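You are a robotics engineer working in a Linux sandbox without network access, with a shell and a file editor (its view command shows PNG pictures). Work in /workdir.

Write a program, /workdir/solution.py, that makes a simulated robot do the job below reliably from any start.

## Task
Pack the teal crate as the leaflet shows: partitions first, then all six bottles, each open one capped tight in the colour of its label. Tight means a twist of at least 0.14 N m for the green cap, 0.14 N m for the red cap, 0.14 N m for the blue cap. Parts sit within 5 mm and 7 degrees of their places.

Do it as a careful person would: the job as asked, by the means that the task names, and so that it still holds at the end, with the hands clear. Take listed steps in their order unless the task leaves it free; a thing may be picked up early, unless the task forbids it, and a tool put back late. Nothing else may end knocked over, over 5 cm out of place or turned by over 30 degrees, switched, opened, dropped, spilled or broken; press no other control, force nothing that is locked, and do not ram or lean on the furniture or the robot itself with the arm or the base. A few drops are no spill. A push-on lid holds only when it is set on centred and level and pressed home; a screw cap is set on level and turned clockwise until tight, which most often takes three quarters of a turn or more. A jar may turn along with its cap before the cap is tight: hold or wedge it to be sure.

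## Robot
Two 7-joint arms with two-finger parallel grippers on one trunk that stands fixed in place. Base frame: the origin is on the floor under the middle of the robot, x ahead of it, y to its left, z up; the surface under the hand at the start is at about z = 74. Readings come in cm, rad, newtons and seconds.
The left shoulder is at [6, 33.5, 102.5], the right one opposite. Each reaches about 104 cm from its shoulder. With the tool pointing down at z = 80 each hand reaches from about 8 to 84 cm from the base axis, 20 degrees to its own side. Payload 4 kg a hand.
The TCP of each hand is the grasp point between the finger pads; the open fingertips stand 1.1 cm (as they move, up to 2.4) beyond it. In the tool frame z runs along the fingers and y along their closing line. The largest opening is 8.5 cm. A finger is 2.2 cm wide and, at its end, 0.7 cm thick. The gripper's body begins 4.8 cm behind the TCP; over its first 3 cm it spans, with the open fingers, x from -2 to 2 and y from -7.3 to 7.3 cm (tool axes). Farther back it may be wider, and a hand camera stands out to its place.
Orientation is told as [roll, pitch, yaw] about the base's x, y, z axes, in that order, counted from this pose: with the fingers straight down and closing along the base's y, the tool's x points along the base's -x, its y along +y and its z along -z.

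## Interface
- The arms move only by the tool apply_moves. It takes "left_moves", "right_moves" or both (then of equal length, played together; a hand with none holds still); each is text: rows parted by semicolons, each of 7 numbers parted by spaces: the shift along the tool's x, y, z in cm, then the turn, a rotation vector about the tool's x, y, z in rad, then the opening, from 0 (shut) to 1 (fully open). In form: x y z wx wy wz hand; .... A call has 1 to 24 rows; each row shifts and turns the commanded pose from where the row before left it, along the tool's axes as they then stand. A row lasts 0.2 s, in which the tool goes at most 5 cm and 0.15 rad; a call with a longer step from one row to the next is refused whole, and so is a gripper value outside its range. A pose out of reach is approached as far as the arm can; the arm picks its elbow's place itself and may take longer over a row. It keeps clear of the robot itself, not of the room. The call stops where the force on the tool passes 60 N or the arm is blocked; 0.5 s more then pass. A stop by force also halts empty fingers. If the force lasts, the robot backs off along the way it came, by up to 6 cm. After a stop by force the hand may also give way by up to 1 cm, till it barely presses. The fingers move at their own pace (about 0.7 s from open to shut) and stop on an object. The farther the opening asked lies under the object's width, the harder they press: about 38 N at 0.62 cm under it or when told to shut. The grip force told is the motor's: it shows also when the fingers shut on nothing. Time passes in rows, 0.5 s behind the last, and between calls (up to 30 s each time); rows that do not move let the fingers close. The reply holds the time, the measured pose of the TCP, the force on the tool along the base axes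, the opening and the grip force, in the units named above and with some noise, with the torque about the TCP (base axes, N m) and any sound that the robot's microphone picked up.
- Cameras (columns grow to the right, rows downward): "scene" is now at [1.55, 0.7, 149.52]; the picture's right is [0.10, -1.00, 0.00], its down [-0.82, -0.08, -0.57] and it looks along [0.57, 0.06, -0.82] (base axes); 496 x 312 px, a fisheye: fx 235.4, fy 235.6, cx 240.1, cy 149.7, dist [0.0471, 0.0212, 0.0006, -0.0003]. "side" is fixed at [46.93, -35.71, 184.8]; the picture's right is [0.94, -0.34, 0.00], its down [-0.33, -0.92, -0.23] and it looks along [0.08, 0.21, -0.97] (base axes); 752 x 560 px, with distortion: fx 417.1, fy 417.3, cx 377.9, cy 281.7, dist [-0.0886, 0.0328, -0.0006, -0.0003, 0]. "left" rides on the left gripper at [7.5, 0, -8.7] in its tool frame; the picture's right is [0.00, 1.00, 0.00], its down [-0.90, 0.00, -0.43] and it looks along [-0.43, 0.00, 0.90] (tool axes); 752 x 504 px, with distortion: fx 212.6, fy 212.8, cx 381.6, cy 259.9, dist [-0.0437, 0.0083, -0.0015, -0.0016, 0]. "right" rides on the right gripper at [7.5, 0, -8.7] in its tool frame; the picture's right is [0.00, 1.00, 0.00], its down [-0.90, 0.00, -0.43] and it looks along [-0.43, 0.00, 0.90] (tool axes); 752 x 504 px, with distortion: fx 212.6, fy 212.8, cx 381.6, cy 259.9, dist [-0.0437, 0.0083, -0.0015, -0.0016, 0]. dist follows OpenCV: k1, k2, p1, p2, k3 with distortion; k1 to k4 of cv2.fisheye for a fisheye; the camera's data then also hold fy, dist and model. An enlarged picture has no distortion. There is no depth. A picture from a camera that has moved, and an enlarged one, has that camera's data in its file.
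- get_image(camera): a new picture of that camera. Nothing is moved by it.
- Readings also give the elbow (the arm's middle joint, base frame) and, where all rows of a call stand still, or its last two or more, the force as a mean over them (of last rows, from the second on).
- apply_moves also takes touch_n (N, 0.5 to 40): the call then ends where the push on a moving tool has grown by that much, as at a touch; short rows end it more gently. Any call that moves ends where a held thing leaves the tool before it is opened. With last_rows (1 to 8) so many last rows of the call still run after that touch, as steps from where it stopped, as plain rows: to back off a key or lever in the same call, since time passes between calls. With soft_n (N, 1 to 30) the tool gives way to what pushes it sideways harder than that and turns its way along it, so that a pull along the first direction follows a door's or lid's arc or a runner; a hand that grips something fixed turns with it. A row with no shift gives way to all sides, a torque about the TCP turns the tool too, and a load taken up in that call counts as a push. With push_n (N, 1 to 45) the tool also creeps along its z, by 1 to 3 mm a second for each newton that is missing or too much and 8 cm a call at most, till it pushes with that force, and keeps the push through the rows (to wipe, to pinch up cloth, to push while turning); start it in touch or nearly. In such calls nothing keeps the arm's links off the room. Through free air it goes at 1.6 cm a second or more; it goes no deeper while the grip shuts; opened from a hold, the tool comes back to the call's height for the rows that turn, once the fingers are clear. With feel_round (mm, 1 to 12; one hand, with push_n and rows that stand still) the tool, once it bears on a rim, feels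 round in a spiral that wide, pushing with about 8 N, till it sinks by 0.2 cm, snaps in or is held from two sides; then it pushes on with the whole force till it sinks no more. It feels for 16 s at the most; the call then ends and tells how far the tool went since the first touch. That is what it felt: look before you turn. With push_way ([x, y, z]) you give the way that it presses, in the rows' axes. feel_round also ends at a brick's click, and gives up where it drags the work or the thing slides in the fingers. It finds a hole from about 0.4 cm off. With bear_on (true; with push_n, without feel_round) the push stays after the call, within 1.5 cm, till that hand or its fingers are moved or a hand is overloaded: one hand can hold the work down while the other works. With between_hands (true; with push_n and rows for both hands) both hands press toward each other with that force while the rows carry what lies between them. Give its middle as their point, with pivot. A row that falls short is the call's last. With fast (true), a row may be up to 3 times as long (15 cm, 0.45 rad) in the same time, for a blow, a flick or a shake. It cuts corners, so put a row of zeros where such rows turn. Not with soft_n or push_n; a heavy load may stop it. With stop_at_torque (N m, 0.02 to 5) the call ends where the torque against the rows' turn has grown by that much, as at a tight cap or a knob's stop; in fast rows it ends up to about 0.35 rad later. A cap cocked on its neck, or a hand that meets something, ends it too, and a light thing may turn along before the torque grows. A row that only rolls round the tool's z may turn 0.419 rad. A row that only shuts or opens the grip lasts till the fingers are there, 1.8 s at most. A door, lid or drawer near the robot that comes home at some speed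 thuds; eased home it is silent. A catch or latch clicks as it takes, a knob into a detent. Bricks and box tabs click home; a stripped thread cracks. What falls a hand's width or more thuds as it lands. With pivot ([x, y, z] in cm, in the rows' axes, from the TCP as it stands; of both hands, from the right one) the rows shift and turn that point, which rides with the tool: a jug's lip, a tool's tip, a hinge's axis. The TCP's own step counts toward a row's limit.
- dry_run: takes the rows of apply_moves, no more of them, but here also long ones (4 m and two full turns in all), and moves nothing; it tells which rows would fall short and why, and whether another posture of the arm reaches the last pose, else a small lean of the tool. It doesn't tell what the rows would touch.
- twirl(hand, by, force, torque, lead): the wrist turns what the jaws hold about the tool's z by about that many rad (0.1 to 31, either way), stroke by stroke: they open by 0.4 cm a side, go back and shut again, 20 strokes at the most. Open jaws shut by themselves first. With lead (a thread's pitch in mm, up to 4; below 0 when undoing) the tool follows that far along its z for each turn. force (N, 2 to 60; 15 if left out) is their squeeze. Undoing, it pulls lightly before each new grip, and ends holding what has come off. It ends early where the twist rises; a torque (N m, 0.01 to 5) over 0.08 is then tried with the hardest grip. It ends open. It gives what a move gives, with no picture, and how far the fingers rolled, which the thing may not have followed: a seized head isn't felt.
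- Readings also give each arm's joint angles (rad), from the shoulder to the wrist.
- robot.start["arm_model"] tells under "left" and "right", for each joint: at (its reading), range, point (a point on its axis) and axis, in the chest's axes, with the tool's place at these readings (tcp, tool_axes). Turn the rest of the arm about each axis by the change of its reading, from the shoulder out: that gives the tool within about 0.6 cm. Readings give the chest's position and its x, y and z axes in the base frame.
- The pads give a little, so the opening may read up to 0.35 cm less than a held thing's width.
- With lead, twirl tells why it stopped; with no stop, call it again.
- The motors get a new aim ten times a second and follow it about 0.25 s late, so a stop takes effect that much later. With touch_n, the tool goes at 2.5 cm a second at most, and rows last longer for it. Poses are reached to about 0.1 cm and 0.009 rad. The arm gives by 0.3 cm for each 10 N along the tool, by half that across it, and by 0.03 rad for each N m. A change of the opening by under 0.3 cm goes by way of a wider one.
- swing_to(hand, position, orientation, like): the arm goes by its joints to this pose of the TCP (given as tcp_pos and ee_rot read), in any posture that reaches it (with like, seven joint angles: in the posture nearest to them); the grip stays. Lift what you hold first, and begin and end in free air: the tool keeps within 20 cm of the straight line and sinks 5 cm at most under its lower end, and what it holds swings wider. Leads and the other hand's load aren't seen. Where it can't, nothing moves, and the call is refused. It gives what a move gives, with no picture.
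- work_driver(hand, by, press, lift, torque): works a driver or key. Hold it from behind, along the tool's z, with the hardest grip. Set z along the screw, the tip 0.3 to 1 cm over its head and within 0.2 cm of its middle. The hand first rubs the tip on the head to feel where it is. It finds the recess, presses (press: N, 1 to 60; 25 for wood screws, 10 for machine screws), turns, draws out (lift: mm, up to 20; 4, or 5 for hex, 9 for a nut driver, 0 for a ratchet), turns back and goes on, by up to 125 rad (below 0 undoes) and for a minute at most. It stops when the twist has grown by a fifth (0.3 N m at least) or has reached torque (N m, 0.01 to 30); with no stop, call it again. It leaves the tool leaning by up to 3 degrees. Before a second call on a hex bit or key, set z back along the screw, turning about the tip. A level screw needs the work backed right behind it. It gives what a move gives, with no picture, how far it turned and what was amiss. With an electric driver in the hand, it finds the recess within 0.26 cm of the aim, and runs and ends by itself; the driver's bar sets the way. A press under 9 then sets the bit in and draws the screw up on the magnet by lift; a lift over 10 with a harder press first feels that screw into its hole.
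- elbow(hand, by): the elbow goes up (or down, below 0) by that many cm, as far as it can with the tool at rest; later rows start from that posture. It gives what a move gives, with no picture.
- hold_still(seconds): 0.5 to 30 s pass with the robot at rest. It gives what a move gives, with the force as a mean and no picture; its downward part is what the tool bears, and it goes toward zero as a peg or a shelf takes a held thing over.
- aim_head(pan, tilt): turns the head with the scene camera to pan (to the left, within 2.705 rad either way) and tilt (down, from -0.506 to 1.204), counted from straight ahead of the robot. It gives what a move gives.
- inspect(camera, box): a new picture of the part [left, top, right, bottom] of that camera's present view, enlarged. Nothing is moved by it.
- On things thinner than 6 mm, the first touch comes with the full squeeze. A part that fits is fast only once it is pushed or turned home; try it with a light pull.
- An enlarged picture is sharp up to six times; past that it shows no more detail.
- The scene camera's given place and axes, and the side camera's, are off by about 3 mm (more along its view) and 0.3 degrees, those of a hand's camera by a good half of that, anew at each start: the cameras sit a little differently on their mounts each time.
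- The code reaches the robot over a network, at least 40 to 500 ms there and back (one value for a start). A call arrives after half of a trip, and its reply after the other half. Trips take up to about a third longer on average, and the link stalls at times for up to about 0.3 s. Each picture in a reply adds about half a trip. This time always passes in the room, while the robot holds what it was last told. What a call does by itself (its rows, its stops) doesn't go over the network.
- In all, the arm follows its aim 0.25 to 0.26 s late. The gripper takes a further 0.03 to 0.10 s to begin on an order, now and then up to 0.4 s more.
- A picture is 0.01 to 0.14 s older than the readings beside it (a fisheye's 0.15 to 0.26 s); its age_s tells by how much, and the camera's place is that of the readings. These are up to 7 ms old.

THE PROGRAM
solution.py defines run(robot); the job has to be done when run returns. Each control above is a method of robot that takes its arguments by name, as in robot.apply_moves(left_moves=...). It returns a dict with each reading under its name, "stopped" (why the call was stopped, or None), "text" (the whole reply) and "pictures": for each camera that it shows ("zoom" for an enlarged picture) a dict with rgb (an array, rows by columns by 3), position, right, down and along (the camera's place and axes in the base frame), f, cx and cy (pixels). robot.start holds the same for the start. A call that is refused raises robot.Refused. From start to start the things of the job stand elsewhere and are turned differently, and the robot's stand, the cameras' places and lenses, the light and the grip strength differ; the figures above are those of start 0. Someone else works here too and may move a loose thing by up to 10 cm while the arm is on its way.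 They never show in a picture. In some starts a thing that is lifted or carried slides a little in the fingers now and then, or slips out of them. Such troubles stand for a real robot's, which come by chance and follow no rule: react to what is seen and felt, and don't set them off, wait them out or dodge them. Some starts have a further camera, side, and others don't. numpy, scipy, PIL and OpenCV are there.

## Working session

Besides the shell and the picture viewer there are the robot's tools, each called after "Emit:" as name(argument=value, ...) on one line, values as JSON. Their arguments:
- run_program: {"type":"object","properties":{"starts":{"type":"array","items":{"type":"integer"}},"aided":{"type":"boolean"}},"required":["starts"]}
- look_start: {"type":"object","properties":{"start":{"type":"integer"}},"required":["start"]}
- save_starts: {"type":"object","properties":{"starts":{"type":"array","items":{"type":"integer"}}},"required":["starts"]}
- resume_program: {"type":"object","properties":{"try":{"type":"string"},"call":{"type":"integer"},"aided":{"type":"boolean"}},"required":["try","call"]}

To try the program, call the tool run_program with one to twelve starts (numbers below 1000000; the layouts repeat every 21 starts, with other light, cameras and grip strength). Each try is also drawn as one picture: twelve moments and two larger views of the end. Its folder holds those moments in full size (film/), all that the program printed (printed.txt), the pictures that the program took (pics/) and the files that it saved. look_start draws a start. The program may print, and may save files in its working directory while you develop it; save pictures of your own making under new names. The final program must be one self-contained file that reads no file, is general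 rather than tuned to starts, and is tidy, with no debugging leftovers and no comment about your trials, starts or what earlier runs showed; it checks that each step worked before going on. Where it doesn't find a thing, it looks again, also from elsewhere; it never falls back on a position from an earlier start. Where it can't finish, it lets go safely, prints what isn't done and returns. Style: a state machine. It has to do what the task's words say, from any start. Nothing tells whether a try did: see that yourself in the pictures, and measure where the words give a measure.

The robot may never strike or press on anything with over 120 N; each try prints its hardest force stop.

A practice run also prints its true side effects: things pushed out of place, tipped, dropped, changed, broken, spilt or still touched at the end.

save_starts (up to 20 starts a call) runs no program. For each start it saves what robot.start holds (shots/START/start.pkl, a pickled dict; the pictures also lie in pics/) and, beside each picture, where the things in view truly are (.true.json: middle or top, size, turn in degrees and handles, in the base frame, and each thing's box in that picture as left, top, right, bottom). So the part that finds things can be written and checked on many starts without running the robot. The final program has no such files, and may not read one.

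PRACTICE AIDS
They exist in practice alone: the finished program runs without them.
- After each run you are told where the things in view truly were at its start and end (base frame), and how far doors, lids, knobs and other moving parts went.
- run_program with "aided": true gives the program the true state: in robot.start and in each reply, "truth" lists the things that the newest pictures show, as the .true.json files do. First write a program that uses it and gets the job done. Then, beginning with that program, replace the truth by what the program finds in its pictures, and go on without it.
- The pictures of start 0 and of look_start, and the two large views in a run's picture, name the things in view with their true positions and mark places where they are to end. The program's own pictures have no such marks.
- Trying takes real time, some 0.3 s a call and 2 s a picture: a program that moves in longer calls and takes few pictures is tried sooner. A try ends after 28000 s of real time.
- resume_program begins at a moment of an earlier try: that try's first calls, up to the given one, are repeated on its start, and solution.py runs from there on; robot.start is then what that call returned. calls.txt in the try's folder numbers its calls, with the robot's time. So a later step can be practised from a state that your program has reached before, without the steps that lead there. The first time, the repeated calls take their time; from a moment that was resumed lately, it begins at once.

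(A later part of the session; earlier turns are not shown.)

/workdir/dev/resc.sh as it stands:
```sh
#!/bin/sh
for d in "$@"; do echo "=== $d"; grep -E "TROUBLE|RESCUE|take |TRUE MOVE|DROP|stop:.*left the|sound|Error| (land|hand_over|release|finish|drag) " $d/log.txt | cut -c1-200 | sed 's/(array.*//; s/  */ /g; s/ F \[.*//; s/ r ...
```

Emit:
run_program(starts=[126,127,128,129,130,131,132,133,134,135,136], aided=true)

```text
start 126: the program ran to its end; ended at 502 s after 169 calls; force stops 0; side effects: none; picture: runs/023_start126/film.png
truly, at the start (base frame, cm): refill crate middle [55.8, -3.1, 77.4], turned 141.0 degrees; long partition middle [75.5, 20.3, 77.6], turned -70.0 degrees; short partition middle [67.7, 19.6, 77.6], turned -70.0 degrees; short partition middle [72.6, 17.2, 77.6], turned -70.0 degrees; ketchup bottle middle [60.2, 41.1, 81.2], turned 128.0 degrees; fish sauce bottle middle [54.9, -24.5, 81.2], turned 137.0 degrees; chilli sauce bottle middle [51.1, 17.9, 81.2], turned -31.0 degrees; vinegar bottle middle [84.9, -32.2, 81.0], turned -37.0 degrees; soy sauce bottle middle [73.0, 2.9, 81.0], turned -70.0 degrees; cooking oil bottle middle [68.8, -50.3, 81.0], turned 22.0 degrees; green cap middle [62.3, -44.9, 74.8], turned -9.0 degrees; red cap middle [49.7, -37.0, 74.8], turned 55.0 degrees; blue cap middle [71.3, -4.7, 74.8], turned -30.0 degrees; partition holder middle [72.0, 19.0, 75.0], turned -70.0 degrees
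truly, at the end (base frame, cm): refill crate middle [55.8, -3.1, 77.4], turned 141.0 degrees; long partition middle [60.6, 8.4, 74.1], turned -39.0 degrees; short partition middle [67.7, 19.6, 77.6], turned -70.0 degrees; short partition middle [72.6, 17.2, 77.6], turned -70.0 degrees; ketchup bottle middle [60.2, 41.1, 81.2], turned 128.0 degrees; fish sauce bottle middle [54.9, -24.5, 81.2], turned 137.0 degrees; chilli sauce bottle middle [51.1, 17.9, 81.2], turned -31.0 degrees; vinegar bottle middle [84.9, -32.2, 81.0], turned -37.0 degrees; soy sauce bottle middle [73.0, 2.9, 81.0], turned -70.0 degrees; cooking oil bottle middle [68.8, -50.3, 81.0], turned 22.0 degrees; green cap middle [62.3, -44.9, 74.8], turned -9.0 degrees; red cap middle [49.7, -37.0, 74.8], turned 55.0 degrees; blue cap middle [71.3, -4.7, 74.8], turned -30.0 degrees
Trouble with the long partition: dropped on purpose
Not done: the long partition is not in its place; the first short partition is not in its place; the second short partition is not in its place; the ketchup bottle is not in its place; the fish sauce bottle is not in its place; the chilli sauce bottle is not in its place; the vinegar bottle is not in its place; the soy sauce bottle is not in its place; the cooking oil bottle is not in its place; the green cap is not in its place; the red cap is not in its place; the blue cap is not in its place

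start 127: the program ran to its end; ended at 783 s after 322 calls; force stops 0; side effects: none; picture: runs/023_start127/film.png
truly, at the start (base frame, cm): refill crate middle [55.7, 3.5, 77.4], turned -172.0 degrees; long partition middle [69.0, 28.9, 77.6], turned -78.0 degrees; short partition middle [61.2, 29.3, 77.6], turned -78.0 degrees; short partition middle [65.7, 26.2, 77.6], turned -78.0 degrees; ketchup bottle middle [47.7, 44.5, 81.2], turned -157.0 degrees; fish sauce bottle middle [47.9, 30.7, 81.2], turned 75.0 degrees; chilli sauce bottle middle [60.3, 48.7, 81.2], turned 154.0 degrees; vinegar bottle middle [56.8, -8.7, 81.0], turned -159.0 degrees; soy sauce bottle middle [54.6, -25.4, 81.0], turned 105.0 degrees; cooking oil bottle middle [49.3, -15.2, 81.0], turned 79.0 degrees; green cap middle [66.7, -8.0, 74.8], turned -23.0 degrees; red cap middle [74.4, -12.3, 74.8], turned -42.0 degrees; blue cap middle [73.0, -29.2, 74.8], turned 132.0 degrees; partition holder middle [65.3, 28.1, 75.0], turned -78.0 degrees
truly, at the end (base frame, cm): refill crate middle [55.8, 3.5, 77.4], turned -172.0 degrees; long partition middle [55.8, 3.5, 77.5], turned -172.0 degrees; short partition middle [59.2, 26.6, 75.6], turned -78.0 degrees; short partition middle [65.7, 26.2, 77.6], turned -78.0 degrees; ketchup bottle middle [47.7, 44.5, 81.2], turned -157.0 degrees; fish sauce bottle middle [47.9, 30.7, 81.2], turned 75.0 degrees; chilli sauce bottle middle [60.3, 48.7, 81.2], turned 154.0 degrees; vinegar bottle middle [56.8, -8.7, 81.0], turned -159.0 degrees; soy sauce bottle middle [54.6, -25.4, 81.0], turned 105.0 degrees; cooking oil bottle middle [49.3, -15.2, 81.0], turned 79.0 degrees; green cap middle [66.7, -8.0, 74.8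], turned -23.0 degrees; red cap middle [74.4, -12.3, 74.8], turned -42.0 degrees; blue cap middle [73.0, -29.2, 74.8], turned 132.0 degrees
Trouble with the long partition: dropped on purpose
Trouble with the long partition: the left arm cannot swing there: it found no way there; nothing moved
Trouble with the first short partition: dropped on purpose
Not done: the first short partition is not in its place; the second short partition is not in its place; the ketchup bottle is not in its place; the fish sauce bottle is not in its place; the chilli sauce bottle is not in its place; the vinegar bottle is not in its place; the soy sauce bottle is not in its place; the cooking oil bottle is not in its place; the green cap is not in its place; the red cap is not in its place; the blue cap is not in its place

start 128: the program ran to its end; ended at 419 s after 169 calls; force stops 0; side effects: none; picture: runs/023_start128/film.png
truly, at the start (base frame, cm): refill crate middle [67.9, -2.0, 77.4], turned 170.0 degrees; long partition middle [72.6, 16.9, 77.6], turned -104.0 degrees; short partition middle [65.7, 20.7, 77.6], turned -104.0 degrees; short partition middle [68.4, 15.9, 77.6], turned -104.0 degrees; ketchup bottle middle [76.0, 37.9, 81.2], turned 27.0 degrees; fish sauce bottle middle [52.5, 20.3, 81.2], turned 46.0 degrees; chilli sauce bottle middle [54.3, 34.3, 81.2], turned -7.0 degrees; vinegar bottle middle [57.2, -53.6, 81.0], turned -36.0 degrees; soy sauce bottle middle [75.9, -22.5, 81.0], turned -3.0 degrees; cooking oil bottle middle [66.2, -41.0, 81.0], turned -145.0 degrees; green cap middle [46.3, -32.0, 74.8], turned -6.0 degrees; red cap middle [57.6, -39.6, 74.8], turned 29.0 degrees; blue cap middle [79.5, -38.3, 74.8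], turned 67.0 degrees; partition holder middle [68.9, 17.8, 75.0], turned -104.0 degrees
truly, at the end (base frame, cm): refill crate middle [67.9, -2.0, 77.4], turned 170.0 degrees; long partition middle [72.6, 16.9, 77.6], turned -104.0 degrees; short partition middle [65.7, 20.7, 77.6], turned -104.0 degrees; short partition middle [68.4, 15.9, 77.6], turned -104.0 degrees; ketchup bottle middle [61.3, 30.7, 81.2], turned 25.0 degrees; fish sauce bottle middle [57.7, 10.2, 81.2], turned 44.0 degrees; chilli sauce bottle middle [59.5, 43.1, 81.2], turned -10.0 degrees; vinegar bottle middle [57.2, -53.6, 81.0], turned -36.0 degrees; soy sauce bottle middle [75.9, -22.5, 81.0], turned -3.0 degrees; cooking oil bottle middle [66.2, -41.0, 81.0], turned -145.0 degrees; green cap middle [46.3, -32.0, 74.8], turned -6.0 degrees; red cap middle [57.6, -39.6, 74.8], turned 29.0 degrees; blue cap middle [79.5, -38.3, 74.8], turned 67.0 degrees
Trouble with the ketchup bottle: dropped on purpose
Trouble with the fish sauce bottle: dropped on purpose
Trouble with the chilli sauce bottle: dropped on purpose
Not done: the long partition is not in its place; the first short partition is not in its place; the second short partition is not in its place; the ketchup bottle is not in its place; the fish sauce bottle is not in its place; the chilli sauce bottle is not in its place; the vinegar bottle is not in its place; the soy sauce bottle is not in its place; the cooking oil bottle is not in its place; the green cap is not in its place; the red cap is not in its place; the blue cap is not in its place

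start 129: the program ran to its end; ended at 851 s after 327 calls; force stops 0; side effects: none; picture: runs/023_start129/film.png
truly, at the start (base frame, cm): refill crate middle [67.5, -11.5, 77.4], turned -168.0 degrees; long partition middle [73.4, 14.9, 77.6], turned -89.0 degrees; short partition middle [65.8, 16.7, 77.6], turned -89.0 degrees; short partition middle [69.7, 12.8, 77.6], turned -89.0 degrees; ketchup bottle middle [58.8, 10.6, 81.2], turned -128.0 degrees; fish sauce bottle middle [49.6, -3.8, 81.2], turned -66.0 degrees; chilli sauce bottle middle [52.2, 28.9, 81.2], turned 166.0 degrees; vinegar bottle middle [68.2, -24.5, 81.0], turned 8.0 degrees; soy sauce bottle middle [51.0, -14.4, 81.0], turned -23.0 degrees; cooking oil bottle middle [59.1, -32.2, 81.0], turned 57.0 degrees; green cap middle [54.1, -54.6, 74.8], turned -40.0 degrees; red cap middle [73.9, -31.8, 74.8], turned 58.0 degrees; blue cap middle [76.2, -56.9, 74.8], turned 51.0 degrees; partition holder middle [69.6, 14.8, 75.0], turned -89.0 degrees
truly, at the end (base frame, cm): refill crate middle [67.6, -11.8, 77.4], turned -169.0 degrees; long partition middle [67.6, -11.7, 77.5], turned -169.0 degrees; short partition middle [61.3, 0.7, 74.1], turned -165.0 degrees; short partition middle [69.7, 12.8, 77.6], turned -89.0 degrees; ketchup bottle middle [58.8, 10.6, 81.2], turned -128.0 degrees; fish sauce bottle middle [49.6, -3.8, 81.2], turned -66.0 degrees; chilli sauce bottle middle [52.2, 28.9, 81.2], turned 166.0 degrees; vinegar bottle middle [68.2, -24.5, 81.0], turned 8.0 degrees; soy sauce bottle middle [51.0, -14.4, 81.0], turned -23.0 degrees; cooking oil bottle middle [59.1, -32.2, 81.0], turned 57.0 degrees; green cap middle [54.1, -54.6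, 74.8], turned -40.0 degrees; red cap middle [73.9, -31.8, 74.8], turned 58.0 degrees; blue cap middle [76.2, -56.9, 74.8], turned 51.0 degrees
Trouble with the long partition: dropped on purpose
Trouble with the long partition: the hand cannot bring it to its place
Trouble with the first short partition: dropped on purpose
Trouble with the first short partition: the right arm cannot swing there: it found no way there; nothing moved
Trouble with the first short partition: the right arm cannot swing there: it found no way there; nothing moved
Not done: the first short partition is not in its place; the second short partition is not in its place; the ketchup bottle is not in its place; the fish sauce bottle is not in its place; the chilli sauce bottle is not in its place; the vinegar bottle is not in its place; the soy sauce bottle is not in its place; the cooking oil bottle is not in its place; the green cap is not in its place; the red cap is not in its place; the blue cap is not in its place

start 130: the program ran to its end; ended at 1150 s after 405 calls; force stops 0; side effects: none; picture: runs/023_start130/film.png
truly, at the start (base frame, cm): refill crate middle [59.8, -2.6, 77.4], turned 92.0 degrees; long partition middle [75.5, 30.7, 77.6], turned -80.0 degrees; short partition middle [67.7, 31.4, 77.6], turned -80.0 degrees; short partition middle [72.1, 28.1, 77.6], turned -80.0 degrees; ketchup bottle middle [60.3, 31.6, 81.2], turned -96.0 degrees; fish sauce bottle middle [47.5, 7.9, 81.2], turned 87.0 degrees; chilli sauce bottle middle [51.9, 39.5, 81.2], turned 103.0 degrees; vinegar bottle middle [52.9, -45.7, 81.0], turned -81.0 degrees; soy sauce bottle middle [52.8, -37.9, 81.0], turned -100.0 degrees; cooking oil bottle middle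 [62.9, -34.3, 81.0], turned -129.0 degrees; green cap middle [71.9, -45.8, 74.8], turned -8.0 degrees; red cap middle [63.4, -42.6, 74.8], turned 84.0 degrees; blue cap middle [51.6, -31.3, 74.8], turned 1.0 degrees; partition holder middle [71.8, 30.1, 75.0], turned -80.0 degrees
truly, at the end (base frame, cm): refill crate middle [59.8, -2.6, 77.4], turned 92.0 degrees; long partition middle [75.5, 30.7, 77.6], turned -80.0 degrees; short partition middle [67.7, 31.4, 77.6], turned -80.0 degrees; short partition middle [72.1, 28.1, 77.6], turned -80.0 degrees; ketchup bottle middle [60.3, 31.6, 81.2], turned -96.0 degrees; fish sauce bottle middle [47.5, 7.9, 81.2], turned 87.0 degrees; chilli sauce bottle middle [51.9, 39.5, 81.2], turned 103.0 degrees; vinegar bottle middle [52.9, -45.7, 81.0], turned -81.0 degrees; soy sauce bottle middle [52.8, -37.9, 81.0], turned -100.0 degrees; cooking oil bottle middle [62.9, -34.3, 81.0], turned -129.0 degrees; green cap middle [47.0, -19.0, 74.8], turned 96.0 degrees; red cap middle [59.0, -22.3, 74.8], turned 77.0 degrees; blue cap middle [53.0, 19.8, 74.8], turned 168.0 degrees
Trouble with the blue cap: the left arm cannot swing there: it found no way there; nothing moved
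Not done: the long partition is not in its place; the first short partition is not in its place; the second short partition is not in its place; the ketchup bottle is not in its place; the fish sauce bottle is not in its place; the chilli sauce bottle is not in its place; the vinegar bottle is not in its place; the soy sauce bottle is not in its place; the cooking oil bottle is not in its place; the green cap is not in its place; the red cap is not in its place; the blue cap is not in its place

start 131: the program ran to its end; ended at 619 s after 239 calls; force stops 0; side effects: none; picture: runs/023_start131/film.png
truly, at the start (base frame, cm): refill crate middle [60.6, 1.9, 77.4], turned 33.0 degrees; long partition middle [67.5, 25.1, 77.6], turned -67.0 degrees; short partition middle [59.7, 24.0, 77.6], turned -67.0 degrees; short partition middle [64.8, 21.8, 77.6], turned -67.0 degrees; ketchup bottle middle [50.1, 32.6, 81.2], turned -50.0 degrees; fish sauce bottle middle [42.9, 8.7, 81.2], turned 73.0 degrees; chilli sauce bottle middle [46.8, 45.2, 81.2], turned -27.0 degrees; vinegar bottle middle [56.4, -18.3, 81.0], turned -176.0 degrees; soy sauce bottle middle [64.0, -32.9, 81.0], turned 68.0 degrees; cooking oil bottle middle [73.4, -14.5, 81.0], turned -71.0 degrees; green cap middle [44.5, -12.4, 74.8], turned -147.0 degrees; red cap middle [68.7, -23.5, 74.8], turned -57.0 degrees; blue cap middle [45.5, 1.0, 74.8], turned 23.0 degrees; partition holder middle [64.0, 23.6, 75.0], turned -67.0 degrees
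truly, at the end (base frame, cm): refill crate middle [60.6, 1.9, 77.4], turned 33.0 degrees; long partition middle [67.5, 25.1, 77.6], turned -67.0 degrees; short partition middle [59.7, 24.0, 77.6], turned -67.0 degrees; short partition middle [64.8, 21.8, 77.6], turned -67.0 degrees; ketchup bottle middle [47.0, -27.9, 81.2], turned -41.0 degrees; fish sauce bottle middle [53.1, -39.9, 81.2], turned 138.0 degrees; chilli sauce bottle middle [52.3, 20.5, 81.2], turned -29.0 degrees; vinegar bottle middle [56.4, -18.3, 81.0], turned -176.0 degrees; soy sauce bottle middle [64.0, -32.9, 81.0], turned 68.0 degrees; cooking oil bottle middle [73.4, -14.5, 81.0], turned -71.0 degrees; green cap middle [44.5, -12.4, 74.8], turned -147.0 degrees; red cap middle [68.7, -23.5, 74.8], turned -57.0 degrees; blue cap middle [45.5, 1.0, 74.8], turned 23.0 degrees
Trouble with the ketchup bottle: dropped on purpose
Trouble with the fish sauce bottle: dropped on purpose
Trouble with the chilli sauce bottle: dropped on purpose
Not done: the long partition is not in its place; the first short partition is not in its place; the second short partition is not in its place; the ketchup bottle is not in its place; the fish sauce bottle is not in its place; the chilli sauce bottle is not in its place; the vinegar bottle is not in its place; the soy sauce bottle is not in its place; the cooking oil bottle is not in its place; the green cap is not in its place; the red cap is not in its place; the blue cap is not in its place

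start 132: the program ran to its end; ended at 708 s after 283 calls; force stops 0; side effects: none; picture: runs/023_start132/film.png
truly, at the start (base frame, cm): refill crate middle [57.3, -8.5, 77.4], turned 18.0 degrees; long partition middle [72.9, 20.7, 77.6], turned -91.0 degrees; short partition middle [65.3, 22.9, 77.6], turned -91.0 degrees; short partition middle [69.1, 18.8, 77.6], turned -91.0 degrees; ketchup bottle middle [58.0, 15.5, 81.2], turned -94.0 degrees; fish sauce bottle middle [53.8, 6.0, 81.2], turned -81.0 degrees; chilli sauce bottle middle [60.6, 34.3, 81.2], turned -25.0 degrees; vinegar bottle middle [69.4, -49.6, 81.0], turned -75.0 degrees; soy sauce bottle middle [64.9, -23.3, 81.0], turned -10.0 degrees; cooking oil bottle middle [77.8, -27.5, 81.0], turned -179.0 degrees; green cap middle [52.3, -40.9, 74.8], turned -42.0 degrees; red cap middle [67.1, -38.9, 74.8], turned 170.0 degrees; blue cap middle [57.2, -22.4, 74.8], turned 150.0 degrees; partition holder middle [69.1, 20.8, 75.0], turned -91.0 degrees
truly, at the end (base frame, cm): refill crate middle [57.2, -8.5, 77.4], turned 18.0 degrees; long partition middle [57.4, -8.3, 82.1], turned 17.0 degrees; short partition middle [65.3, 22.9, 77.6], turned -91.0 degrees; short partition middle [69.1, 18.8, 77.6], turned -91.0 degrees; ketchup bottle middle [58.0, 15.5, 81.2], turned -94.0 degrees; fish sauce bottle middle [53.8, 6.0, 81.2], turned -81.0 degrees; chilli sauce bottle middle [60.6, 34.3, 81.2], turned -25.0 degrees; vinegar bottle middle [69.4, -49.6, 81.0], turned -75.0 degrees; soy sauce bottle middle [64.9, -23.3, 81.0], turned -10.0 degrees; cooking oil bottle middle [77.8, -27.5, 81.0], turned -179.0 degrees; green cap middle [52.3, -40.9, 74.8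], turned -42.0 degrees; red cap middle [67.1, -38.9, 74.8], turned 170.0 degrees; blue cap middle [57.2, -22.4, 74.8], turned 150.0 degrees
Trouble with the long partition: dropped on purpose
Trouble with the long partition: the left hand did not get through: stopped in row 13 (left hand): the held thing left the tool; the commanded pose is now the measured one
Trouble with the long partition: the right arm cannot swing there: it found no way there; nothing moved
Trouble with the long partition: the left hand did not get through: stopped in row 11 (left hand): the held thing left the tool; the commanded pose is now the measured one
Trouble with the long partition: the right arm cannot swing there: it found no way there; nothing moved
Not done: the long partition is not in its place; the first short partition is not in its place; the second short partition is not in its place; the ketchup bottle is not in its place; the fish sauce bottle is not in its place; the chilli sauce bottle is not in its place; the vinegar bottle is not in its place; the soy sauce bottle is not in its place; the cooking oil bottle is not in its place; the green cap is not in its place; the red cap is not in its place; the blue cap is not in its place

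start 133: the program ran to its end; ended at 454 s after 216 calls; force stops 0; side effects: partition short is still touched; picture: runs/023_start133/film.png
truly, at the start (base frame, cm): refill crate middle [55.3, 3.1, 77.4], turned -167.0 degrees; long partition middle [80.6, 29.7, 77.6], turned -87.0 degrees; short partition middle [72.9, 31.3, 77.6], turned -87.0 degrees; short partition middle [76.9, 27.5, 77.6], turned -87.0 degrees; ketchup bottle middle [60.0, 24.9, 81.2], turned -141.0 degrees; fish sauce bottle middle [64.9, -15.2, 81.2], turned -52.0 degrees; chilli sauce bottle middle [50.6, 34.8, 81.2], turned 65.0 degrees; vinegar bottle middle [64.3, -27.6, 81.0], turned 176.0 degrees; soy sauce bottle middle [78.2, -27.7, 81.0], turned 134.0 degrees; cooking oil bottle middle [75.0, -17.7, 81.0], turned 78.0 degrees; green cap middle [54.0, -15.7, 74.8], turned 15.0 degrees; red cap middle [47.7, -28.3, 74.8], turned 92.0 degrees; blue cap middle [72.9, -43.7, 74.8], turned 169.0 degrees; partition holder middle [76.8, 29.5, 75.0], turned -87.0 degrees
truly, at the end (base frame, cm): refill crate middle [55.3, 3.1, 77.4], turned -167.0 degrees; long partition middle [55.4, 3.1, 77.5], turned -167.0 degrees; short partition middle [55.4, 2.5, 110.9], turned -12.0 degrees; short partition middle [76.9, 27.5, 77.6], turned -87.0 degrees; ketchup bottle middle [60.0, 24.9, 81.2], turned -141.0 degrees; fish sauce bottle middle [64.9, -15.2, 81.2], turned -52.0 degrees; chilli sauce bottle middle [50.6, 34.8, 81.2], turned 65.0 degrees; vinegar bottle middle [64.3, -27.6, 81.0], turned 176.0 degrees; soy sauce bottle middle [78.2, -27.7, 81.0], turned 134.0 degrees; cooking oil bottle middle [75.0, -17.7, 81.0], turned 78.0 degrees; green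 cap middle [54.0, -15.7, 74.8], turned 15.0 degrees; red cap middle [47.7, -28.3, 74.8], turned 92.0 degrees; blue cap middle [72.9, -43.7, 74.8], turned 169.0 degrees
Trouble with the long partition: dropped on purpose
Trouble with the first short partition: dropped on purpose
Trouble with the first short partition: the right arm cannot swing there: it found no way there; nothing moved
Traceback (most recent call last):
  File "solution.py", line 2248, in _
    try: return f(self)
                ~^^^^^^
  File "solution.py", line 2121, in recover
    self.free_hands()
    ~~~~~~~~~~~~~~~^^
  File "solution.py", line 2115, in free_hands
    self.put_down(arm)
    ~~~~~~~~~~~~~^^^^^
  File "solution.py", line 1687, in put_down
    arm.move(arm.overhead(high), high)
    ~~~~~~~~^^^^^^^^^^^^^^^^^^^^^^^^^^
  File "solution.py", line 2204, in <lambda>
    f = getattr(cls, name); setattr(cls, name, lambda self, *a, **k: g(f, self, *a, **k))
                                                                     ~^^^^^^^^^^^^^^^^^^
  File "solution.py", line 2236, in _
    r = f(self, *poses, **k)
  File "solution.py", line 544, in move
    stopped = self.call("apply_moves", **{f"{self.name}_moves": text}, **options)["stopped"]
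              ~~~~~~~~~^^^^^^^^^^^^^^^^^^^^^^^^^^^^^^^^^^^^^^^^^^^^^^^^^^^^^^^^^^
  File "solution.py", line 2281, in _drop_call
    return _call(self, control, **a)
  File "solution.py", line 522, in call
    reply = getattr(self.robot, control)(**arguments)
  File "solution.py", line 2194, in g
    r = f(**a); DEV["calls"] += 1
Refused: row 1 steps farther than a row can; nothing moved

Trouble with the first short partition: row 1 steps farther than a row can; nothing moved
The hands could not be parked: row 1 steps farther than a row can; nothing moved
Not done: the first short partition is not in its place; the second short partition is not in its place; the ketchup bottle is not in its place; the fish sauce bottle is not in its place; the chilli sauce bottle is not in its place; the vinegar bottle is not in its place; the soy sauce bottle is not in its place; the cooking oil bottle is not in its place; the green cap is not in its place; the red cap is not in its place; the blue cap is not in its place

start 134: the program ran to its end; ended at 550 s after 214 calls; force stops 0; side effects: none; picture: runs/023_start134/film.png
truly, at the start (base frame, cm): refill crate middle [69.2, 3.3, 77.4], turned 92.0 degrees; long partition middle [78.2, 30.6, 77.6], turned -121.0 degrees; short partition middle [72.7, 36.3, 77.6], turned -121.0 degrees; short partition middle [73.9, 30.9, 77.6], turned -121.0 degrees; ketchup bottle middle [62.9, 17.9, 81.2], turned -173.0 degrees; fish sauce bottle middle [49.5, 12.0, 81.2], turned 34.0 degrees; chilli sauce bottle middle [52.0, 34.8, 81.2], turned 21.0 degrees; vinegar bottle middle [62.7, -39.1, 81.0], turned -1.0 degrees; soy sauce bottle middle [57.5, -19.5, 81.0], turned 76.0 degrees; cooking oil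 bottle middle [74.6, -20.5, 81.0], turned 8.0 degrees; green cap middle [64.3, -25.5, 74.8], turned 132.0 degrees; red cap middle [55.7, -28.2, 74.8], turned 84.0 degrees; blue cap middle [51.8, 3.6, 74.8], turned 105.0 degrees; partition holder middle [75.0, 32.6, 75.0], turned -121.0 degrees
truly, at the end (base frame, cm): refill crate middle [69.2, 3.3, 77.4], turned 92.0 degrees; long partition middle [78.2, 30.6, 77.6], turned -121.0 degrees; short partition middle [72.7, 36.3, 77.6], turned -121.0 degrees; short partition middle [73.9, 30.9, 77.6], turned -121.0 degrees; ketchup bottle middle [62.9, 17.9, 81.2], turned -173.0 degrees; fish sauce bottle middle [49.5, 12.0, 81.2], turned 34.0 degrees; chilli sauce bottle middle [52.0, 34.8, 81.2], turned 21.0 degrees; vinegar bottle middle [62.7, -39.1, 81.0], turned -1.0 degrees; soy sauce bottle middle [57.5, -19.5, 81.0], turned 76.0 degrees; cooking oil bottle middle [74.6, -20.5, 81.0], turned 8.0 degrees; green cap middle [46.9, -10.0, 74.8], turned 147.0 degrees; red cap middle [48.6, -21.7, 74.8], turned 84.0 degrees; blue cap middle [51.9, 3.6, 74.8], turned 105.0 degrees
Trouble with the red cap: the red cap is not where it was
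Trouble with the blue cap: the left arm cannot swing there: it found no way there; nothing moved
Not done: the long partition is not in its place; the first short partition is not in its place; the second short partition is not in its place; the ketchup bottle is not in its place; the fish sauce bottle is not in its place; the chilli sauce bottle is not in its place; the vinegar bottle is not in its place; the soy sauce bottle is not in its place; the cooking oil bottle is not in its place; the green cap is not in its place; the red cap is not in its place; the blue cap is not in its place

start 135: the program ran to its end; ended at 663 s after 257 calls; force stops 0; side effects: none; picture: runs/023_start135/film.png
truly, at the start (base frame, cm): refill crate middle [56.1, -22.0, 77.4], turned -83.0 degrees; long partition middle [69.1, 19.1, 77.6], turned -110.0 degrees; short partition middle [62.6, 23.5, 77.6], turned -110.0 degrees; short partition middle [64.8, 18.5, 77.6], turned -110.0 degrees; ketchup bottle middle [43.8, 6.4, 81.2], turned -41.0 degrees; fish sauce bottle middle [43.5, 18.7, 81.2], turned -90.0 degrees; chilli sauce bottle middle [53.0, 15.4, 81.2], turned 103.0 degrees; vinegar bottle middle [73.4, -45.5, 81.0], turned -5.0 degrees; soy sauce bottle middle [68.7, -24.0, 81.0], turned -30.0 degrees; cooking oil bottle middle [74.0, -16.5, 81.0], turned -103.0 degrees; green cap middle [67.4, -39.8, 74.8], turned 82.0 degrees; red cap middle [58.5, -48.3, 74.8], turned -166.0 degrees; blue cap middle [45.6, -4.3, 74.8], turned -8.0 degrees; partition holder middle [65.5, 20.4, 75.0], turned -110.0 degrees
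truly, at the end (base frame, cm): refill crate middle [56.1, -22.0, 77.4], turned -83.0 degrees; long partition middle [70.9, 3.7, 74.1], turned -99.0 degrees; short partition middle [62.6, 23.5, 77.6], turned -110.0 degrees; short partition middle [64.8, 18.5, 77.6], turned -110.0 degrees; ketchup bottle middle [43.8, 6.4, 81.2], turned -41.0 degrees; fish sauce bottle middle [43.5, 18.7, 81.2], turned -90.0 degrees; chilli sauce bottle middle [53.0, 15.4, 81.2], turned 103.0 degrees; vinegar bottle middle [73.4, -45.5, 81.0], turned -5.0 degrees; soy sauce bottle middle [68.7, -24.0, 81.0], turned -30.0 degrees; cooking oil bottle middle [74.0, -16.5, 81.0], turned -103.0 degrees; green cap middle [67.4, -39.8, 74.8], turned 82.0 degrees; red cap middle [58.5, -48.3, 74.8], turned -166.0 degrees; blue cap middle [45.6, -4.3, 74.8], turned -8.0 degrees
Trouble with the long partition: dropped on purpose
Trouble with the long partition: the left arm cannot swing there: it found no way there; nothing moved
Trouble with the long partition: the left arm cannot swing there: it found no way there; nothing moved
Trouble with the long partition: the left arm cannot swing there: it found no way there; nothing moved
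Trouble with the long partition: the left arm cannot swing there: it found no way there; nothing moved
Not done: the long partition is not in its place; the first short partition is not in its place; the second short partition is not in its place; the ketchup bottle is not in its place; the fish sauce bottle is not in its place; the chilli sauce bottle is not in its place; the vinegar bottle is not in its place; the soy sauce bottle is not in its place; the cooking oil bottle is not in its place; the green cap is not in its place; the red cap is not in its place; the blue cap is not in its place

start 136: the program ran to its end; ended at 355 s after 154 calls; force stops 0; side effects: none; picture: runs/023_start136/film.png
truly, at the start (base frame, cm): refill crate middle [62.9, 4.1, 77.4], turned 99.0 degrees; long partition middle [72.7, 34.5, 77.6], turned -102.0 degrees; short partition middle [65.7, 38.0, 77.6], turned -102.0 degrees; short partition middle [68.6, 33.3, 77.6], turned -102.0 degrees; ketchup bottle middle [54.3, 48.6, 81.2], turned 123.0 degrees; fish sauce bottle middle [47.3, 24.9, 81.2], turned -160.0 degrees; chilli sauce bottle middle [48.9, 36.6, 81.2], turned -176.0 degrees; vinegar bottle middle [45.7, -15.2, 81.0], turned 117.0 degrees; soy sauce bottle middle [48.6, -1.3, 81.0], turned 47.0 degrees; cooking oil bottle middle [70.3, -16.8, 81.0], turned -129.0 degrees; green cap middle [57.0, -34.7, 74.8], turned -103.0 degrees; red cap middle [55.9, -14.7, 74.8], turned 86.0 degrees; blue cap middle [66.9, -9.9, 74.8], turned -76.0 degrees; partition holder middle [69.0, 35.3, 75.0], turned -102.0 degrees
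truly, at the end (base frame, cm): refill crate middle [62.9, 4.1, 77.4], turned 99.0 degrees; long partition middle [72.7, 34.5, 77.6], turned -102.0 degrees; short partition middle [65.7, 38.0, 77.6], turned -102.0 degrees; short partition middle [68.6, 33.3, 77.6], turned -102.0 degrees; ketchup bottle middle [45.3, -15.9, 81.4], turned -149.0 degrees; fish sauce bottle middle [47.3, 24.9, 81.2], turned -160.0 degrees; chilli sauce bottle middle [48.9, 36.6, 81.2], turned -175.0 degrees; vinegar bottle middle [45.7, -24.2, 76.3], turned 180.0 degrees; soy sauce bottle middle [55.9, -6.3, 76.3], turned 56.0 degrees; cooking oil bottle middle [70.3, -16.8, 81.0], turned -129.0 degrees; green cap middle [57.0, -34.7, 74.8], turned -103.0 degrees; red cap middle [55.9, -14.7, 74.8], turned 86.0 degrees; blue cap middle [66.9, -9.9, 74.8], turned -76.0 degrees
Trouble with the ketchup bottle: dropped on purpose
Trouble with the ketchup bottle: the fingers met something on the way down
Trouble with the ketchup bottle: the right hand did not get through: out of reach
Trouble with the ketchup bottle: the right hand did not get through: out of reach
Trouble with the ketchup bottle: the right hand did not get through: out of reach
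Trouble with the ketchup bottle: the right hand did not get through: out of reach
Trouble with the ketchup bottle: the right hand did not get through: out of reach
Trouble with the ketchup bottle: the right hand did not get through: out of reach
The hands could not be parked: the right hand did not get through: out of reach
Not done: the long partition is not in its place; the first short partition is not in its place; the second short partition is not in its place; the ketchup bottle is not in its place; the fish sauce bottle is not in its place; the chilli sauce bottle is not in its place; the vinegar bottle is not in its place; the soy sauce bottle is not in its place; the cooking oil bottle is not in its place; the green cap is not in its place; the red cap is not in its place; the blue cap is not in its place
```

```bash
cd /workdir; dev/resc.sh runs/023_start12[679] runs/023_start13[2356]
```

```text
=== runs/023_start126
 take left w 0.3 for 0.3
 DROP long partition from [75.48 20.35 78.82] carry
 TROUBLE dropped on purpose
 249.0 c92 drag [long partition]
 311.2 c112 drag [long partition]
 371.0 c130 drag [long partition]
 427.8 c148 drag [long partition]
 485.5 c166 finish [long partition]
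=== runs/023_start127
 take left w 0.27 for 0.3
 DROP long partition from [69.06 29.03 78.69] carry
 TROUBLE dropped on purpose
 RESCUE [57.93 5.67 81. ] tilt 89 cost 10.6 pick left w5.85 lean 1 at [ 6.3 -0.65 3. ] land right at [0. 0. 6.03] 
 take left w 5.96 for 5.85
 255.1 c109 hand_over [long partition]
 TROUBLE the left arm cannot swing there: it found no way there; nothing moved
 RESCUE [57.86 5.59 81.01] tilt 89 cost 10.4 pick left w5.85 lean 1 at [-6.3 0.65 3. ] land right at [0. 0. 6.03] 
 take left w 5.99 for 5.85
 374.5 c157 hand_over [long partition]
 take right w 0.26 for 0.3
 419.7 c176 land [long partition]
 458.6 c195 release [long partition]
 take left w 0.3 for 0.3
 DROP first short partition from [61.27 29.3 78.76] carry
 sound: ['heard: thud']
 TROUBLE dropped on purpose
 557.0 c246 drag [first short partition]
 614.2 c264 drag [first short partition]
 666.3 c282 drag [first short partition]
 717.8 c300 drag [first short partition]
 768.1 c318 finish [first short partition]
=== runs/023_start129
 take left w 0.28 for 0.3
 DROP long partition from [73.49 14.72 78.94] carry
 sound: ['heard: thud']
 TROUBLE dropped on purpose
 RESCUE [68.44 0.81 76.9 ] tilt 19 cost 0.6 pick right w0.3 lean 19 at [0. 0. 6.03] land right at [0. 0. 6.03] None
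 take right w 0.29 for 0.3
 282.9 c102 land [long partition]
 TROUBLE the hand cannot bring it to its place
 RESCUE [ 67.28 -11.55 82.27] tilt 11 cost 0.5 pick right w0.3 lean 11 at [0. 0. 6.03] land right at [0. 0. 6.03] None
 take right w 0.3 for 0.3
 407.4 c152 land [long partition]
 429.2 c166 release [long partition]
 take left w 0.28 for 0.3
 DROP first short partition from [65.84 16.75 78.92] carry
 TROUBLE dropped on purpose
 526.9 c213 drag [first short partition]
 582.7 c231 drag [first short partition]
 RESCUE [61.42 0.7 74.15] tilt 90 cost 16.9 pick right w5.85 lean 0 at [2.7 1.65 3. ] land left at [-3.12 0. 5.98] 
 take right w 5.99 for 5.85
 687.4 c263 hand_over [first short partition]
 TROUBLE the right arm cannot swing there: it found no way there; nothing moved
 RESCUE [61.4 0.74 74.15] tilt 90 cost 16.6 pick right w5.85 lean 0 at [2.7 1.65 3. ] land left at [-3.12 0. 5.98] 
 take right w 6.01 for 5.85
 810.0 c307 hand_over [first short partition]
 TROUBLE the right arm cannot swing there: it found no way there; nothing moved
 839.8 c323 finish [first short partition]
=== runs/023_start132
 take left w 0.29 for 0.3
 DROP long partition from [72.94 20.8 78.85] carry
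 TROUBLE dropped on purpose
 RESCUE [59.49 -5.07 80.79] tilt 33 cost 0.9 pick left w0.3 lean 19 at [-0.42 0. 5.98] land left at [-0.42 0. 5.98] None
 take left w 0.29 for 0.3
 stop: 104 stopped in row 13 (left hand): the held thing left the tool
 TROUBLE the left hand did not get through: stopped in row 13 (left hand): the held thing left the tool
 RESCUE [59.45 -7.16 78.34] tilt 90 cost 13.0 pick right w5.85 lean 9 at [6.97 1.5 3. ] land left at [0. 0. 6.03] 
 take right w 6.0 for 5.85
 377.4 c147 hand_over [long partition]
 TROUBLE the right arm cannot swing there: it found no way there; nothing moved
 RESCUE [59.33 -7.21 78.33] tilt 90 cost 12.6 pick left w5.85 lean 9 at [-6.97 -1.5 3. ] land right at [0. 0. 6.03] 
 take left w 5.99 for 5.85
 stop: 200 stopped in row 11 (left hand): the held thing left the tool
 TROUBLE the left hand did not get through: stopped in row 11 (left hand): the held thing left the tool
 RESCUE [59.32 -7.03 78.34] tilt 90 cost 12.6 pick left w5.85 lean 9 at [-6.97 -1.5 3. ] land right at [0. 0. 6.03] 
 take left w 5.99 for 5.85
 622.1 c243 hand_over [long partition]
 take right w 0.26 for 0.3
 653.1 c257 land [long partition]
 TROUBLE the right arm cannot swing there: it found no way there; nothing moved
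 699.1 c277 finish [long partition]
=== runs/023_start133
 take left w 0.3 for 0.3
 DROP long partition from [80.26 29.67 78.75] carry
 TROUBLE dropped on purpose
 RESCUE [65.67 12.88 81.14] tilt 38 cost 1.8 pick left w0.3 lean 23 at [-0.42 0. 3.18] land left at [-0.42 0. 3.18] None
 take left w 0.27 for 0.3
 259.8 c109 land [long partition]
 280.4 c123 release [long partition]
 take left w 0.27 for 0.3
 DROP first short partition from [72.86 31.16 78.69] carry
 TROUBLE dropped on purpose
 RESCUE [58.77 8.86 80.93] tilt 91 cost 11.1 pick left w5.85 lean 3 at [ 2.7 -0.65 3. ] land right at [-2.7 0. 6.03] 
 take left w 5.99 for 5.85
 408.9 c190 hand_over [first short partition]
 take right w 0.28 for 0.3
 450.4 c207 land [first short partition]
 TROUBLE the right arm cannot swing there: it found no way there; nothing moved
 452.1 c209 finish [first short partition]
=== runs/023_start135
 take left w 0.29 for 0.3
 DROP long partition from [69.13 18.89 78.88] carry
 TROUBLE dropped on purpose
 RESCUE [70.89 4.1 74.15] tilt 90 cost 13.7 pick left w5.85 lean 0 at [-2.7 1.65 3. ] land right at [2.7 0. 6.03] 
 take left w 5.99 for 5.85
 267.7 c101 hand_over [long partition]
 TROUBLE the left arm cannot swing there: it found no way there; nothing moved
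 RESCUE [70.97 3.99 74.15] tilt 90 cost 13.4 pick left w5.85 lean 0 at [-2.7 1.65 3. ] land right at [2.7 0. 6.03] 
 take left w 5.98 for 5.85
 383.8 c144 hand_over [long partition]
 TROUBLE the left arm cannot swing there: it found no way there; nothing moved
 RESCUE [70.93 3.92 74.15] tilt 90 cost 13.6 pick left w5.85 lean 0 at [ 2.7 -1.65 3. ] land right at [-2.7 0. 6.03] 
 take left w 6.01 for 5.85
 502.9 c187 hand_over [long partition]
 TROUBLE the left arm cannot swing there: it found no way there; nothing moved
 RESCUE [70.87 3.83 74.15] tilt 90 cost 13.8 pick left w5.85 lean 0 at [ 2.7 -1.65 3. ] land right at [-2.7 0. 6.03] 
 take left w 6.0 for 5.85
 621.5 c235 hand_over [long partition]
 TROUBLE the left arm cannot swing there: it found no way there; nothing moved
 649.6 c251 finish [long partition]
=== runs/023_start136
 take left w 3.12 for 3.15
 DROP ketchup bottle from [54.41 48.62 77.04] carry
 TROUBLE dropped on purpose
 RESCUE [51.6 41.06 76.35] tilt 89 cost 6.9 pick right w3.15 lean 51 at [ 0.31 -1.06 14.4 ] land right at [ 0.31 -1.06 14.4 ] None
 TROUBLE the fingers met something on the way down
 RESCUE [51.6 41.05 76.4 ] tilt 88 cost 6.6 pick right w3.15 lean 51 at [ 1.03 0.4 14.4 ] land right at [ 1.03 0.4 14.4 ] None
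 take right w 3.18 for 3.15
 320.6 c127 land [ketchup bottle]
 TROUBLE the right hand did not get through: out of reach
 352.6 c150 finish [ketchup bottle]
```

```bash
cd /workdir && grep -A9 "RESCUE" runs/023_start135/log.txt | grep -v "see#\|move done\|take" | cut -c1-270 | sed 's/  */ /g' | head -24; grep -A2 "hand_over" runs/023_start135/log.txt | cut -c1-150; sed -n 99,106p runs/023_start135/calls.txt; echo; grep -A28 " land " runs/023_start136/log.txt | cut -c1-220;  sed -n 126,145p runs/023_start136/calls.txt | tr '\n' ';'
```

```text
 RESCUE [70.89 4.1 74.15] tilt 90 cost 13.7 pick left w5.85 lean 0 at [-2.7 1.65 3. ] land right at [2.7 0. 6.03] (array([ 50.43, -0.5 , 114.13, -0.62, -0.14, 0.11]), array([ 56.07, -3.33, 115.27, -0.95, 0.14, 3.25]))
 248.1 c90 grasp [long partition] real 364
 .. left [71.33 6.8 75.8 0. -0. 4.55] cpu 0.2
 261.4 c99 lift_fallen [long partition] real 378
 .. left [ 71.33 6.8 111. 0.37 -0.08 4.53] cpu 0.0
 267.7 c101 hand_over [long partition] real 386
 TROUBLE the left arm cannot swing there: it found no way there; nothing moved
--
 RESCUE [70.97 3.99 74.15] tilt 90 cost 13.4 pick left w5.85 lean 0 at [-2.7 1.65 3. ] land right at [2.7 0. 6.03] (array([ 46.49, -5.24, 111.78, -0.67, -0.62, 0.17]), array([ 51.09, -7.9 , 115.38, -0.9 , 0.62, 3.31]))
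 366.2 c135 grasp [long partition] real 559
 .. left [71.38 6.68 75.8 0. 0. 4.56] cpu 0.2
 377.8 c142 lift_fallen [long partition] real 569
 .. left [ 71.38 6.68 111. 0.37 -0.09 4.54] cpu 0.0
 383.8 c144 hand_over [long partition] real 576
 TROUBLE the left arm cannot swing there: it found no way there; nothing moved
--
 RESCUE [70.93 3.92 74.15] tilt 90 cost 13.6 pick left w5.85 lean 0 at [ 2.7 -1.65 3. ] land right at [-2.7 0. 6.03] (array([ 52.75, -4.85, 111.26, -0.86, -0.67, 0.54]), array([ 57.37, -5.86, 115.58, 0.71, -0.67, 0.54]))
 485.2 c178 grasp [long partition] real 717
 .. left [71.34 6.65 75.8 0. 0. 4.56] cpu 0.1
 496.8 c185 lift_fallen [long partition] real 729
 .. left [ 71.34 6.65 111. 0.37 -0.09 4.55] cpu 0.0
 502.9 c187 hand_over [long partition] real 737
 TROUBLE the left arm cannot swing there: it found no way there; nothing moved
--
  267.7 c101 hand_over [long partition] real 386
   TROUBLE the left arm cannot swing there: it found no way there; nothing moved
     .. left [ 71.33   6.8  111.     0.37  -0.08   4.53] cpu 0.0
--
  383.8 c144 hand_over [long partition] real 576
   TROUBLE the left arm cannot swing there: it found no way there; nothing moved
     .. left [ 71.38   6.68 111.     0.37  -0.09   4.54] cpu 0.0
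--
  502.9 c187 hand_over [long partition] real 737
   TROUBLE the left arm cannot swing there: it found no way there; nothing moved
     .. left [ 71.34   6.65 111.     0.37  -0.09   4.55] cpu 0.0
--
  621.5 c235 hand_over [long partition] real 888
   TROUBLE the left arm cannot swing there: it found no way there; nothing moved
     .. left [ 71.26   6.55 111.     0.37  -0.09   4.55] cpu 0.0
99 261.4 s apply_moves
100 265.8 s apply_moves
101 267.7 s apply_moves
102 269.5 s apply_moves
103 270.4 s apply_moves
104 271.2 s swing_to
105 273.4 s apply_moves
106 278.8 s apply_moves

   RESCUE [51.6  41.06 76.35] tilt 89 cost 6.9 pick right w3.15 lean 51 at [ 0.31 -1.06 14.4 ] land right at [ 0.31 -1.06 14.4 ] None
  216.3 c84 grasp [ketchup bottle] real 335
   see#40 ketchup bottle: ok 0.16=0.40*0.40 n109 [58.69 41.29 76.55  1.63] t90 err [-0.05 -0.23  0.23] TILT 90
   stop: 88 stopped in row 13 (right hand): the force on the tool changed by as much as was asked; the commanded pose now lies on the row's line, as far along as 
   move stopped off [-0.11  0.05  0.23  0.   -0.    0.  ] F [-0.1  1.   2. ] T [-0.02 -0.02  0.02] w 4.5
   TROUBLE the fingers met something on the way down
     .. right [44.23 39.94 77.4  -0.7   0.65  2.73] cpu 0.2
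  225.5 c88 recover [ketchup bottle] real 345
   see#44 leaflet: ok 0.57=0.90*0.64 n353 [81.12 14.86 74.   -1.55] t0 
   see#44 crate: ok 0.70=0.82*0.85 n290 [62.82  4.11 74.   -1.42] t0 err [-0.08  0.01  0.  ] yaw -0.4
   see#44 ketchup bottle: NO 0.04=0.46*0.10 n263 [53.13 42.51 74.    0.  ] t0 err [1.53 1.41 4.85] TILT 90
   see#44 fish sauce bottle: ok 0.52=0.75*0.69 n320 [47.16 24.97 74.    0.  ] t0 err [-0.14  0.07 -0.05]
   see#44 chilli sauce bottle: ok 0.39=0.63*0.62 n304 [48.8  36.67 74.    0.  ] t0 err [-0.1   0.07 -0.05]
   see#44 vinegar bottle: ok 0.38=0.72*0.53 n248 [ 45.72 -15.32  74.     0.  ] t0 err [ 0.02 -0.12  0.  ]
   see#44 soy sauce bottle: ok 0.42=0.68*0.62 n442 [48.59 -1.32 74.    0.  ] t0 err [-0.01 -0.02  0.  ]
   see#44 cooking oil bottle: ok 0.45=0.75*0.61 n336 [ 70.31 -16.89  74.     0.  ] t0 err [ 0.01 -0.09  0.  ]
   see#44 green cap: ok 0.64=0.82*0.77 n156 [ 56.97 -34.81  74.     0.  ] t0 err [-0.03 -0.11  0.  ]
   see#44 red cap: ok 0.63=0.83*0.76 n124 [ 55.85 -14.84  74.     0.  ] t0 err [-0.05 -0.14  0.  ]
   see#44 blue cap: ok 0.81=0.93*0.87 n156 [66.93 -9.96 74.    0.  ] t0 err [ 0.03 -0.06  0.  ]
   see#44 partition holder: ok 0.53=0.89*0.59 n147 [68.92 35.26 74.   -1.79] t0 err [-0.08 -0.04  0.  ] yaw -0.3 (old)
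     .. right [ 40.  -44.  110.    0.   -0.4   1. ] cpu 11.6
  237.5 c98 find_fallen [ketchup bottle] real 385
   see#48 ketchup bottle: ok 0.39=0.71*0.55 n289 [58.61 41.38 76.07 -1.49] t88 err [-0.13 -0.11  0.03] TILT 90
   see#51 ketchup bottle: ok 0.30=0.83*0.36 n647 [58.73 41.54 75.88 -1.48] t88 err [-0.   -0.05 -0.22] TILT 90
     .. left [49.5  40.67 99.    0.    0.    1.06] cpu 14.8
  272.3 c108 approach [ketchup bottle] real 441
     .. right [41.44 38.21 98.    0.67 -0.63  5.9 ] cpu 2.1
   RESCUE [51.6  41.05 76.4 ] tilt 88 cost 6.6 pick right w3.15 lean 51 at [ 1.03  0.4  14.4 ] land right at [ 1.03  0.4  14.4 ] None
  299.5 c113 grasp [ketchup bottle] real 468
   see#54 ketchup bottle: ok 0.30=0.71*0.42 n115 [58.71 41.49 76.24 -1.5 ] t90 err [-0.03 -0.08 -0.02] TILT 90
   move done off [ 0.04 -0.02  0.14  0.01  0.   -0.  ] F [-0.3  1.8  1.6] T [-0.02 -0.01  0.02] w 4.59
   take right w 3.18 for 3.15 F [-1.3 -2.1  4.4]
     .. right [44.38 39.99 77.3   0.68 -0.65  5.89] cpu 0.2
  314.7 c125 lift_fallen [ketchup bottle] real 485
     .. right [ 44.38  39.99 111.     0.68  -0.65   5.89] cpu 0.0
  320.6 c127 land [ketchup bottle] real 492
   move done off [-1.45 11.45  2.18  0.04 -0.21 -0.26] F [-0.2  0.  -2.2] T [-0.03 -0.02  0.  ] w 3.18
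   stop: 133 stopped in row 8 (right hand): the force on the tool changed by as much as was asked; the commanded pose now lies on the row's line, as far along as t
   move stopped off [-1.49 10.39  5.14  0.03 -0.19 -0.23] F [-1.  -0.1 -1.2] T [ 0.04 -0.01  0.02] w 3.18
   TROUBLE the right hand did not get through: out of reach
     .. right [ 45.48 -16.52  93.68   0.02   0.6    7.47] cpu 0.0
  339.0 c135 recover [ketchup bottle] real 518
   TROUBLE the right hand did not get through: out of reach
     .. right [ 45.29 -16.48  94.35   0.02   0.6    7.47] cpu 0.0
  341.7 c138 recover [ketchup bottle] real 521
   TROUBLE the right hand did not get through: out of reach
     .. right [ 45.08 -16.51  95.     0.01   0.59   7.46] cpu 0.0
  344.4 c141 recover [ketchup bottle] real 524
   TROUBLE the right hand did not get through: out of reach
     .. right [ 44.92 -16.55  95.66   0.01   0.58   7.46] cpu 0.0
  347.1 c144 recover [ketchup bottle] real 527
   TROUBLE the right hand did not get through: out of reach
     .. right [ 44.84 -16.51  96.29   0.01   0.58   7.45] cpu 0.0
  349.9 c147 recover [ketchup bottle] real 530
   TROUBLE the right hand did not get through: out of reach
     .. right [ 44.66 -16.51  96.89  -0.01   0.58   7.44] cpu 0.0
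  352.6 c150 finish [ketchup bottle] real 532
     .. right [ 44.47 -16.57  97.52  -0.01   0.57   7.44] cpu 0.0
126 318.6 s apply_moves;127 320.6 s apply_moves;128 321.3 s apply_moves;129 326.2 s apply_moves;130 328.6 s apply_moves;131 333.8 s apply_moves;132 334.9 s apply_moves;133 337.1 s apply_moves;134 338.1 s apply_moves;135 339.0 s apply_moves;136 339.8 s apply_moves;137 340.8 s apply_moves;138 341.7 s apply_moves;139 342.5 s apply_moves;140 343.5 s apply_moves;141 344.4 s apply_moves;142 345.2 s apply_moves;143 346.2 s apply_moves;144 347.1 s apply_moves;145 347.9 s apply_moves;
```

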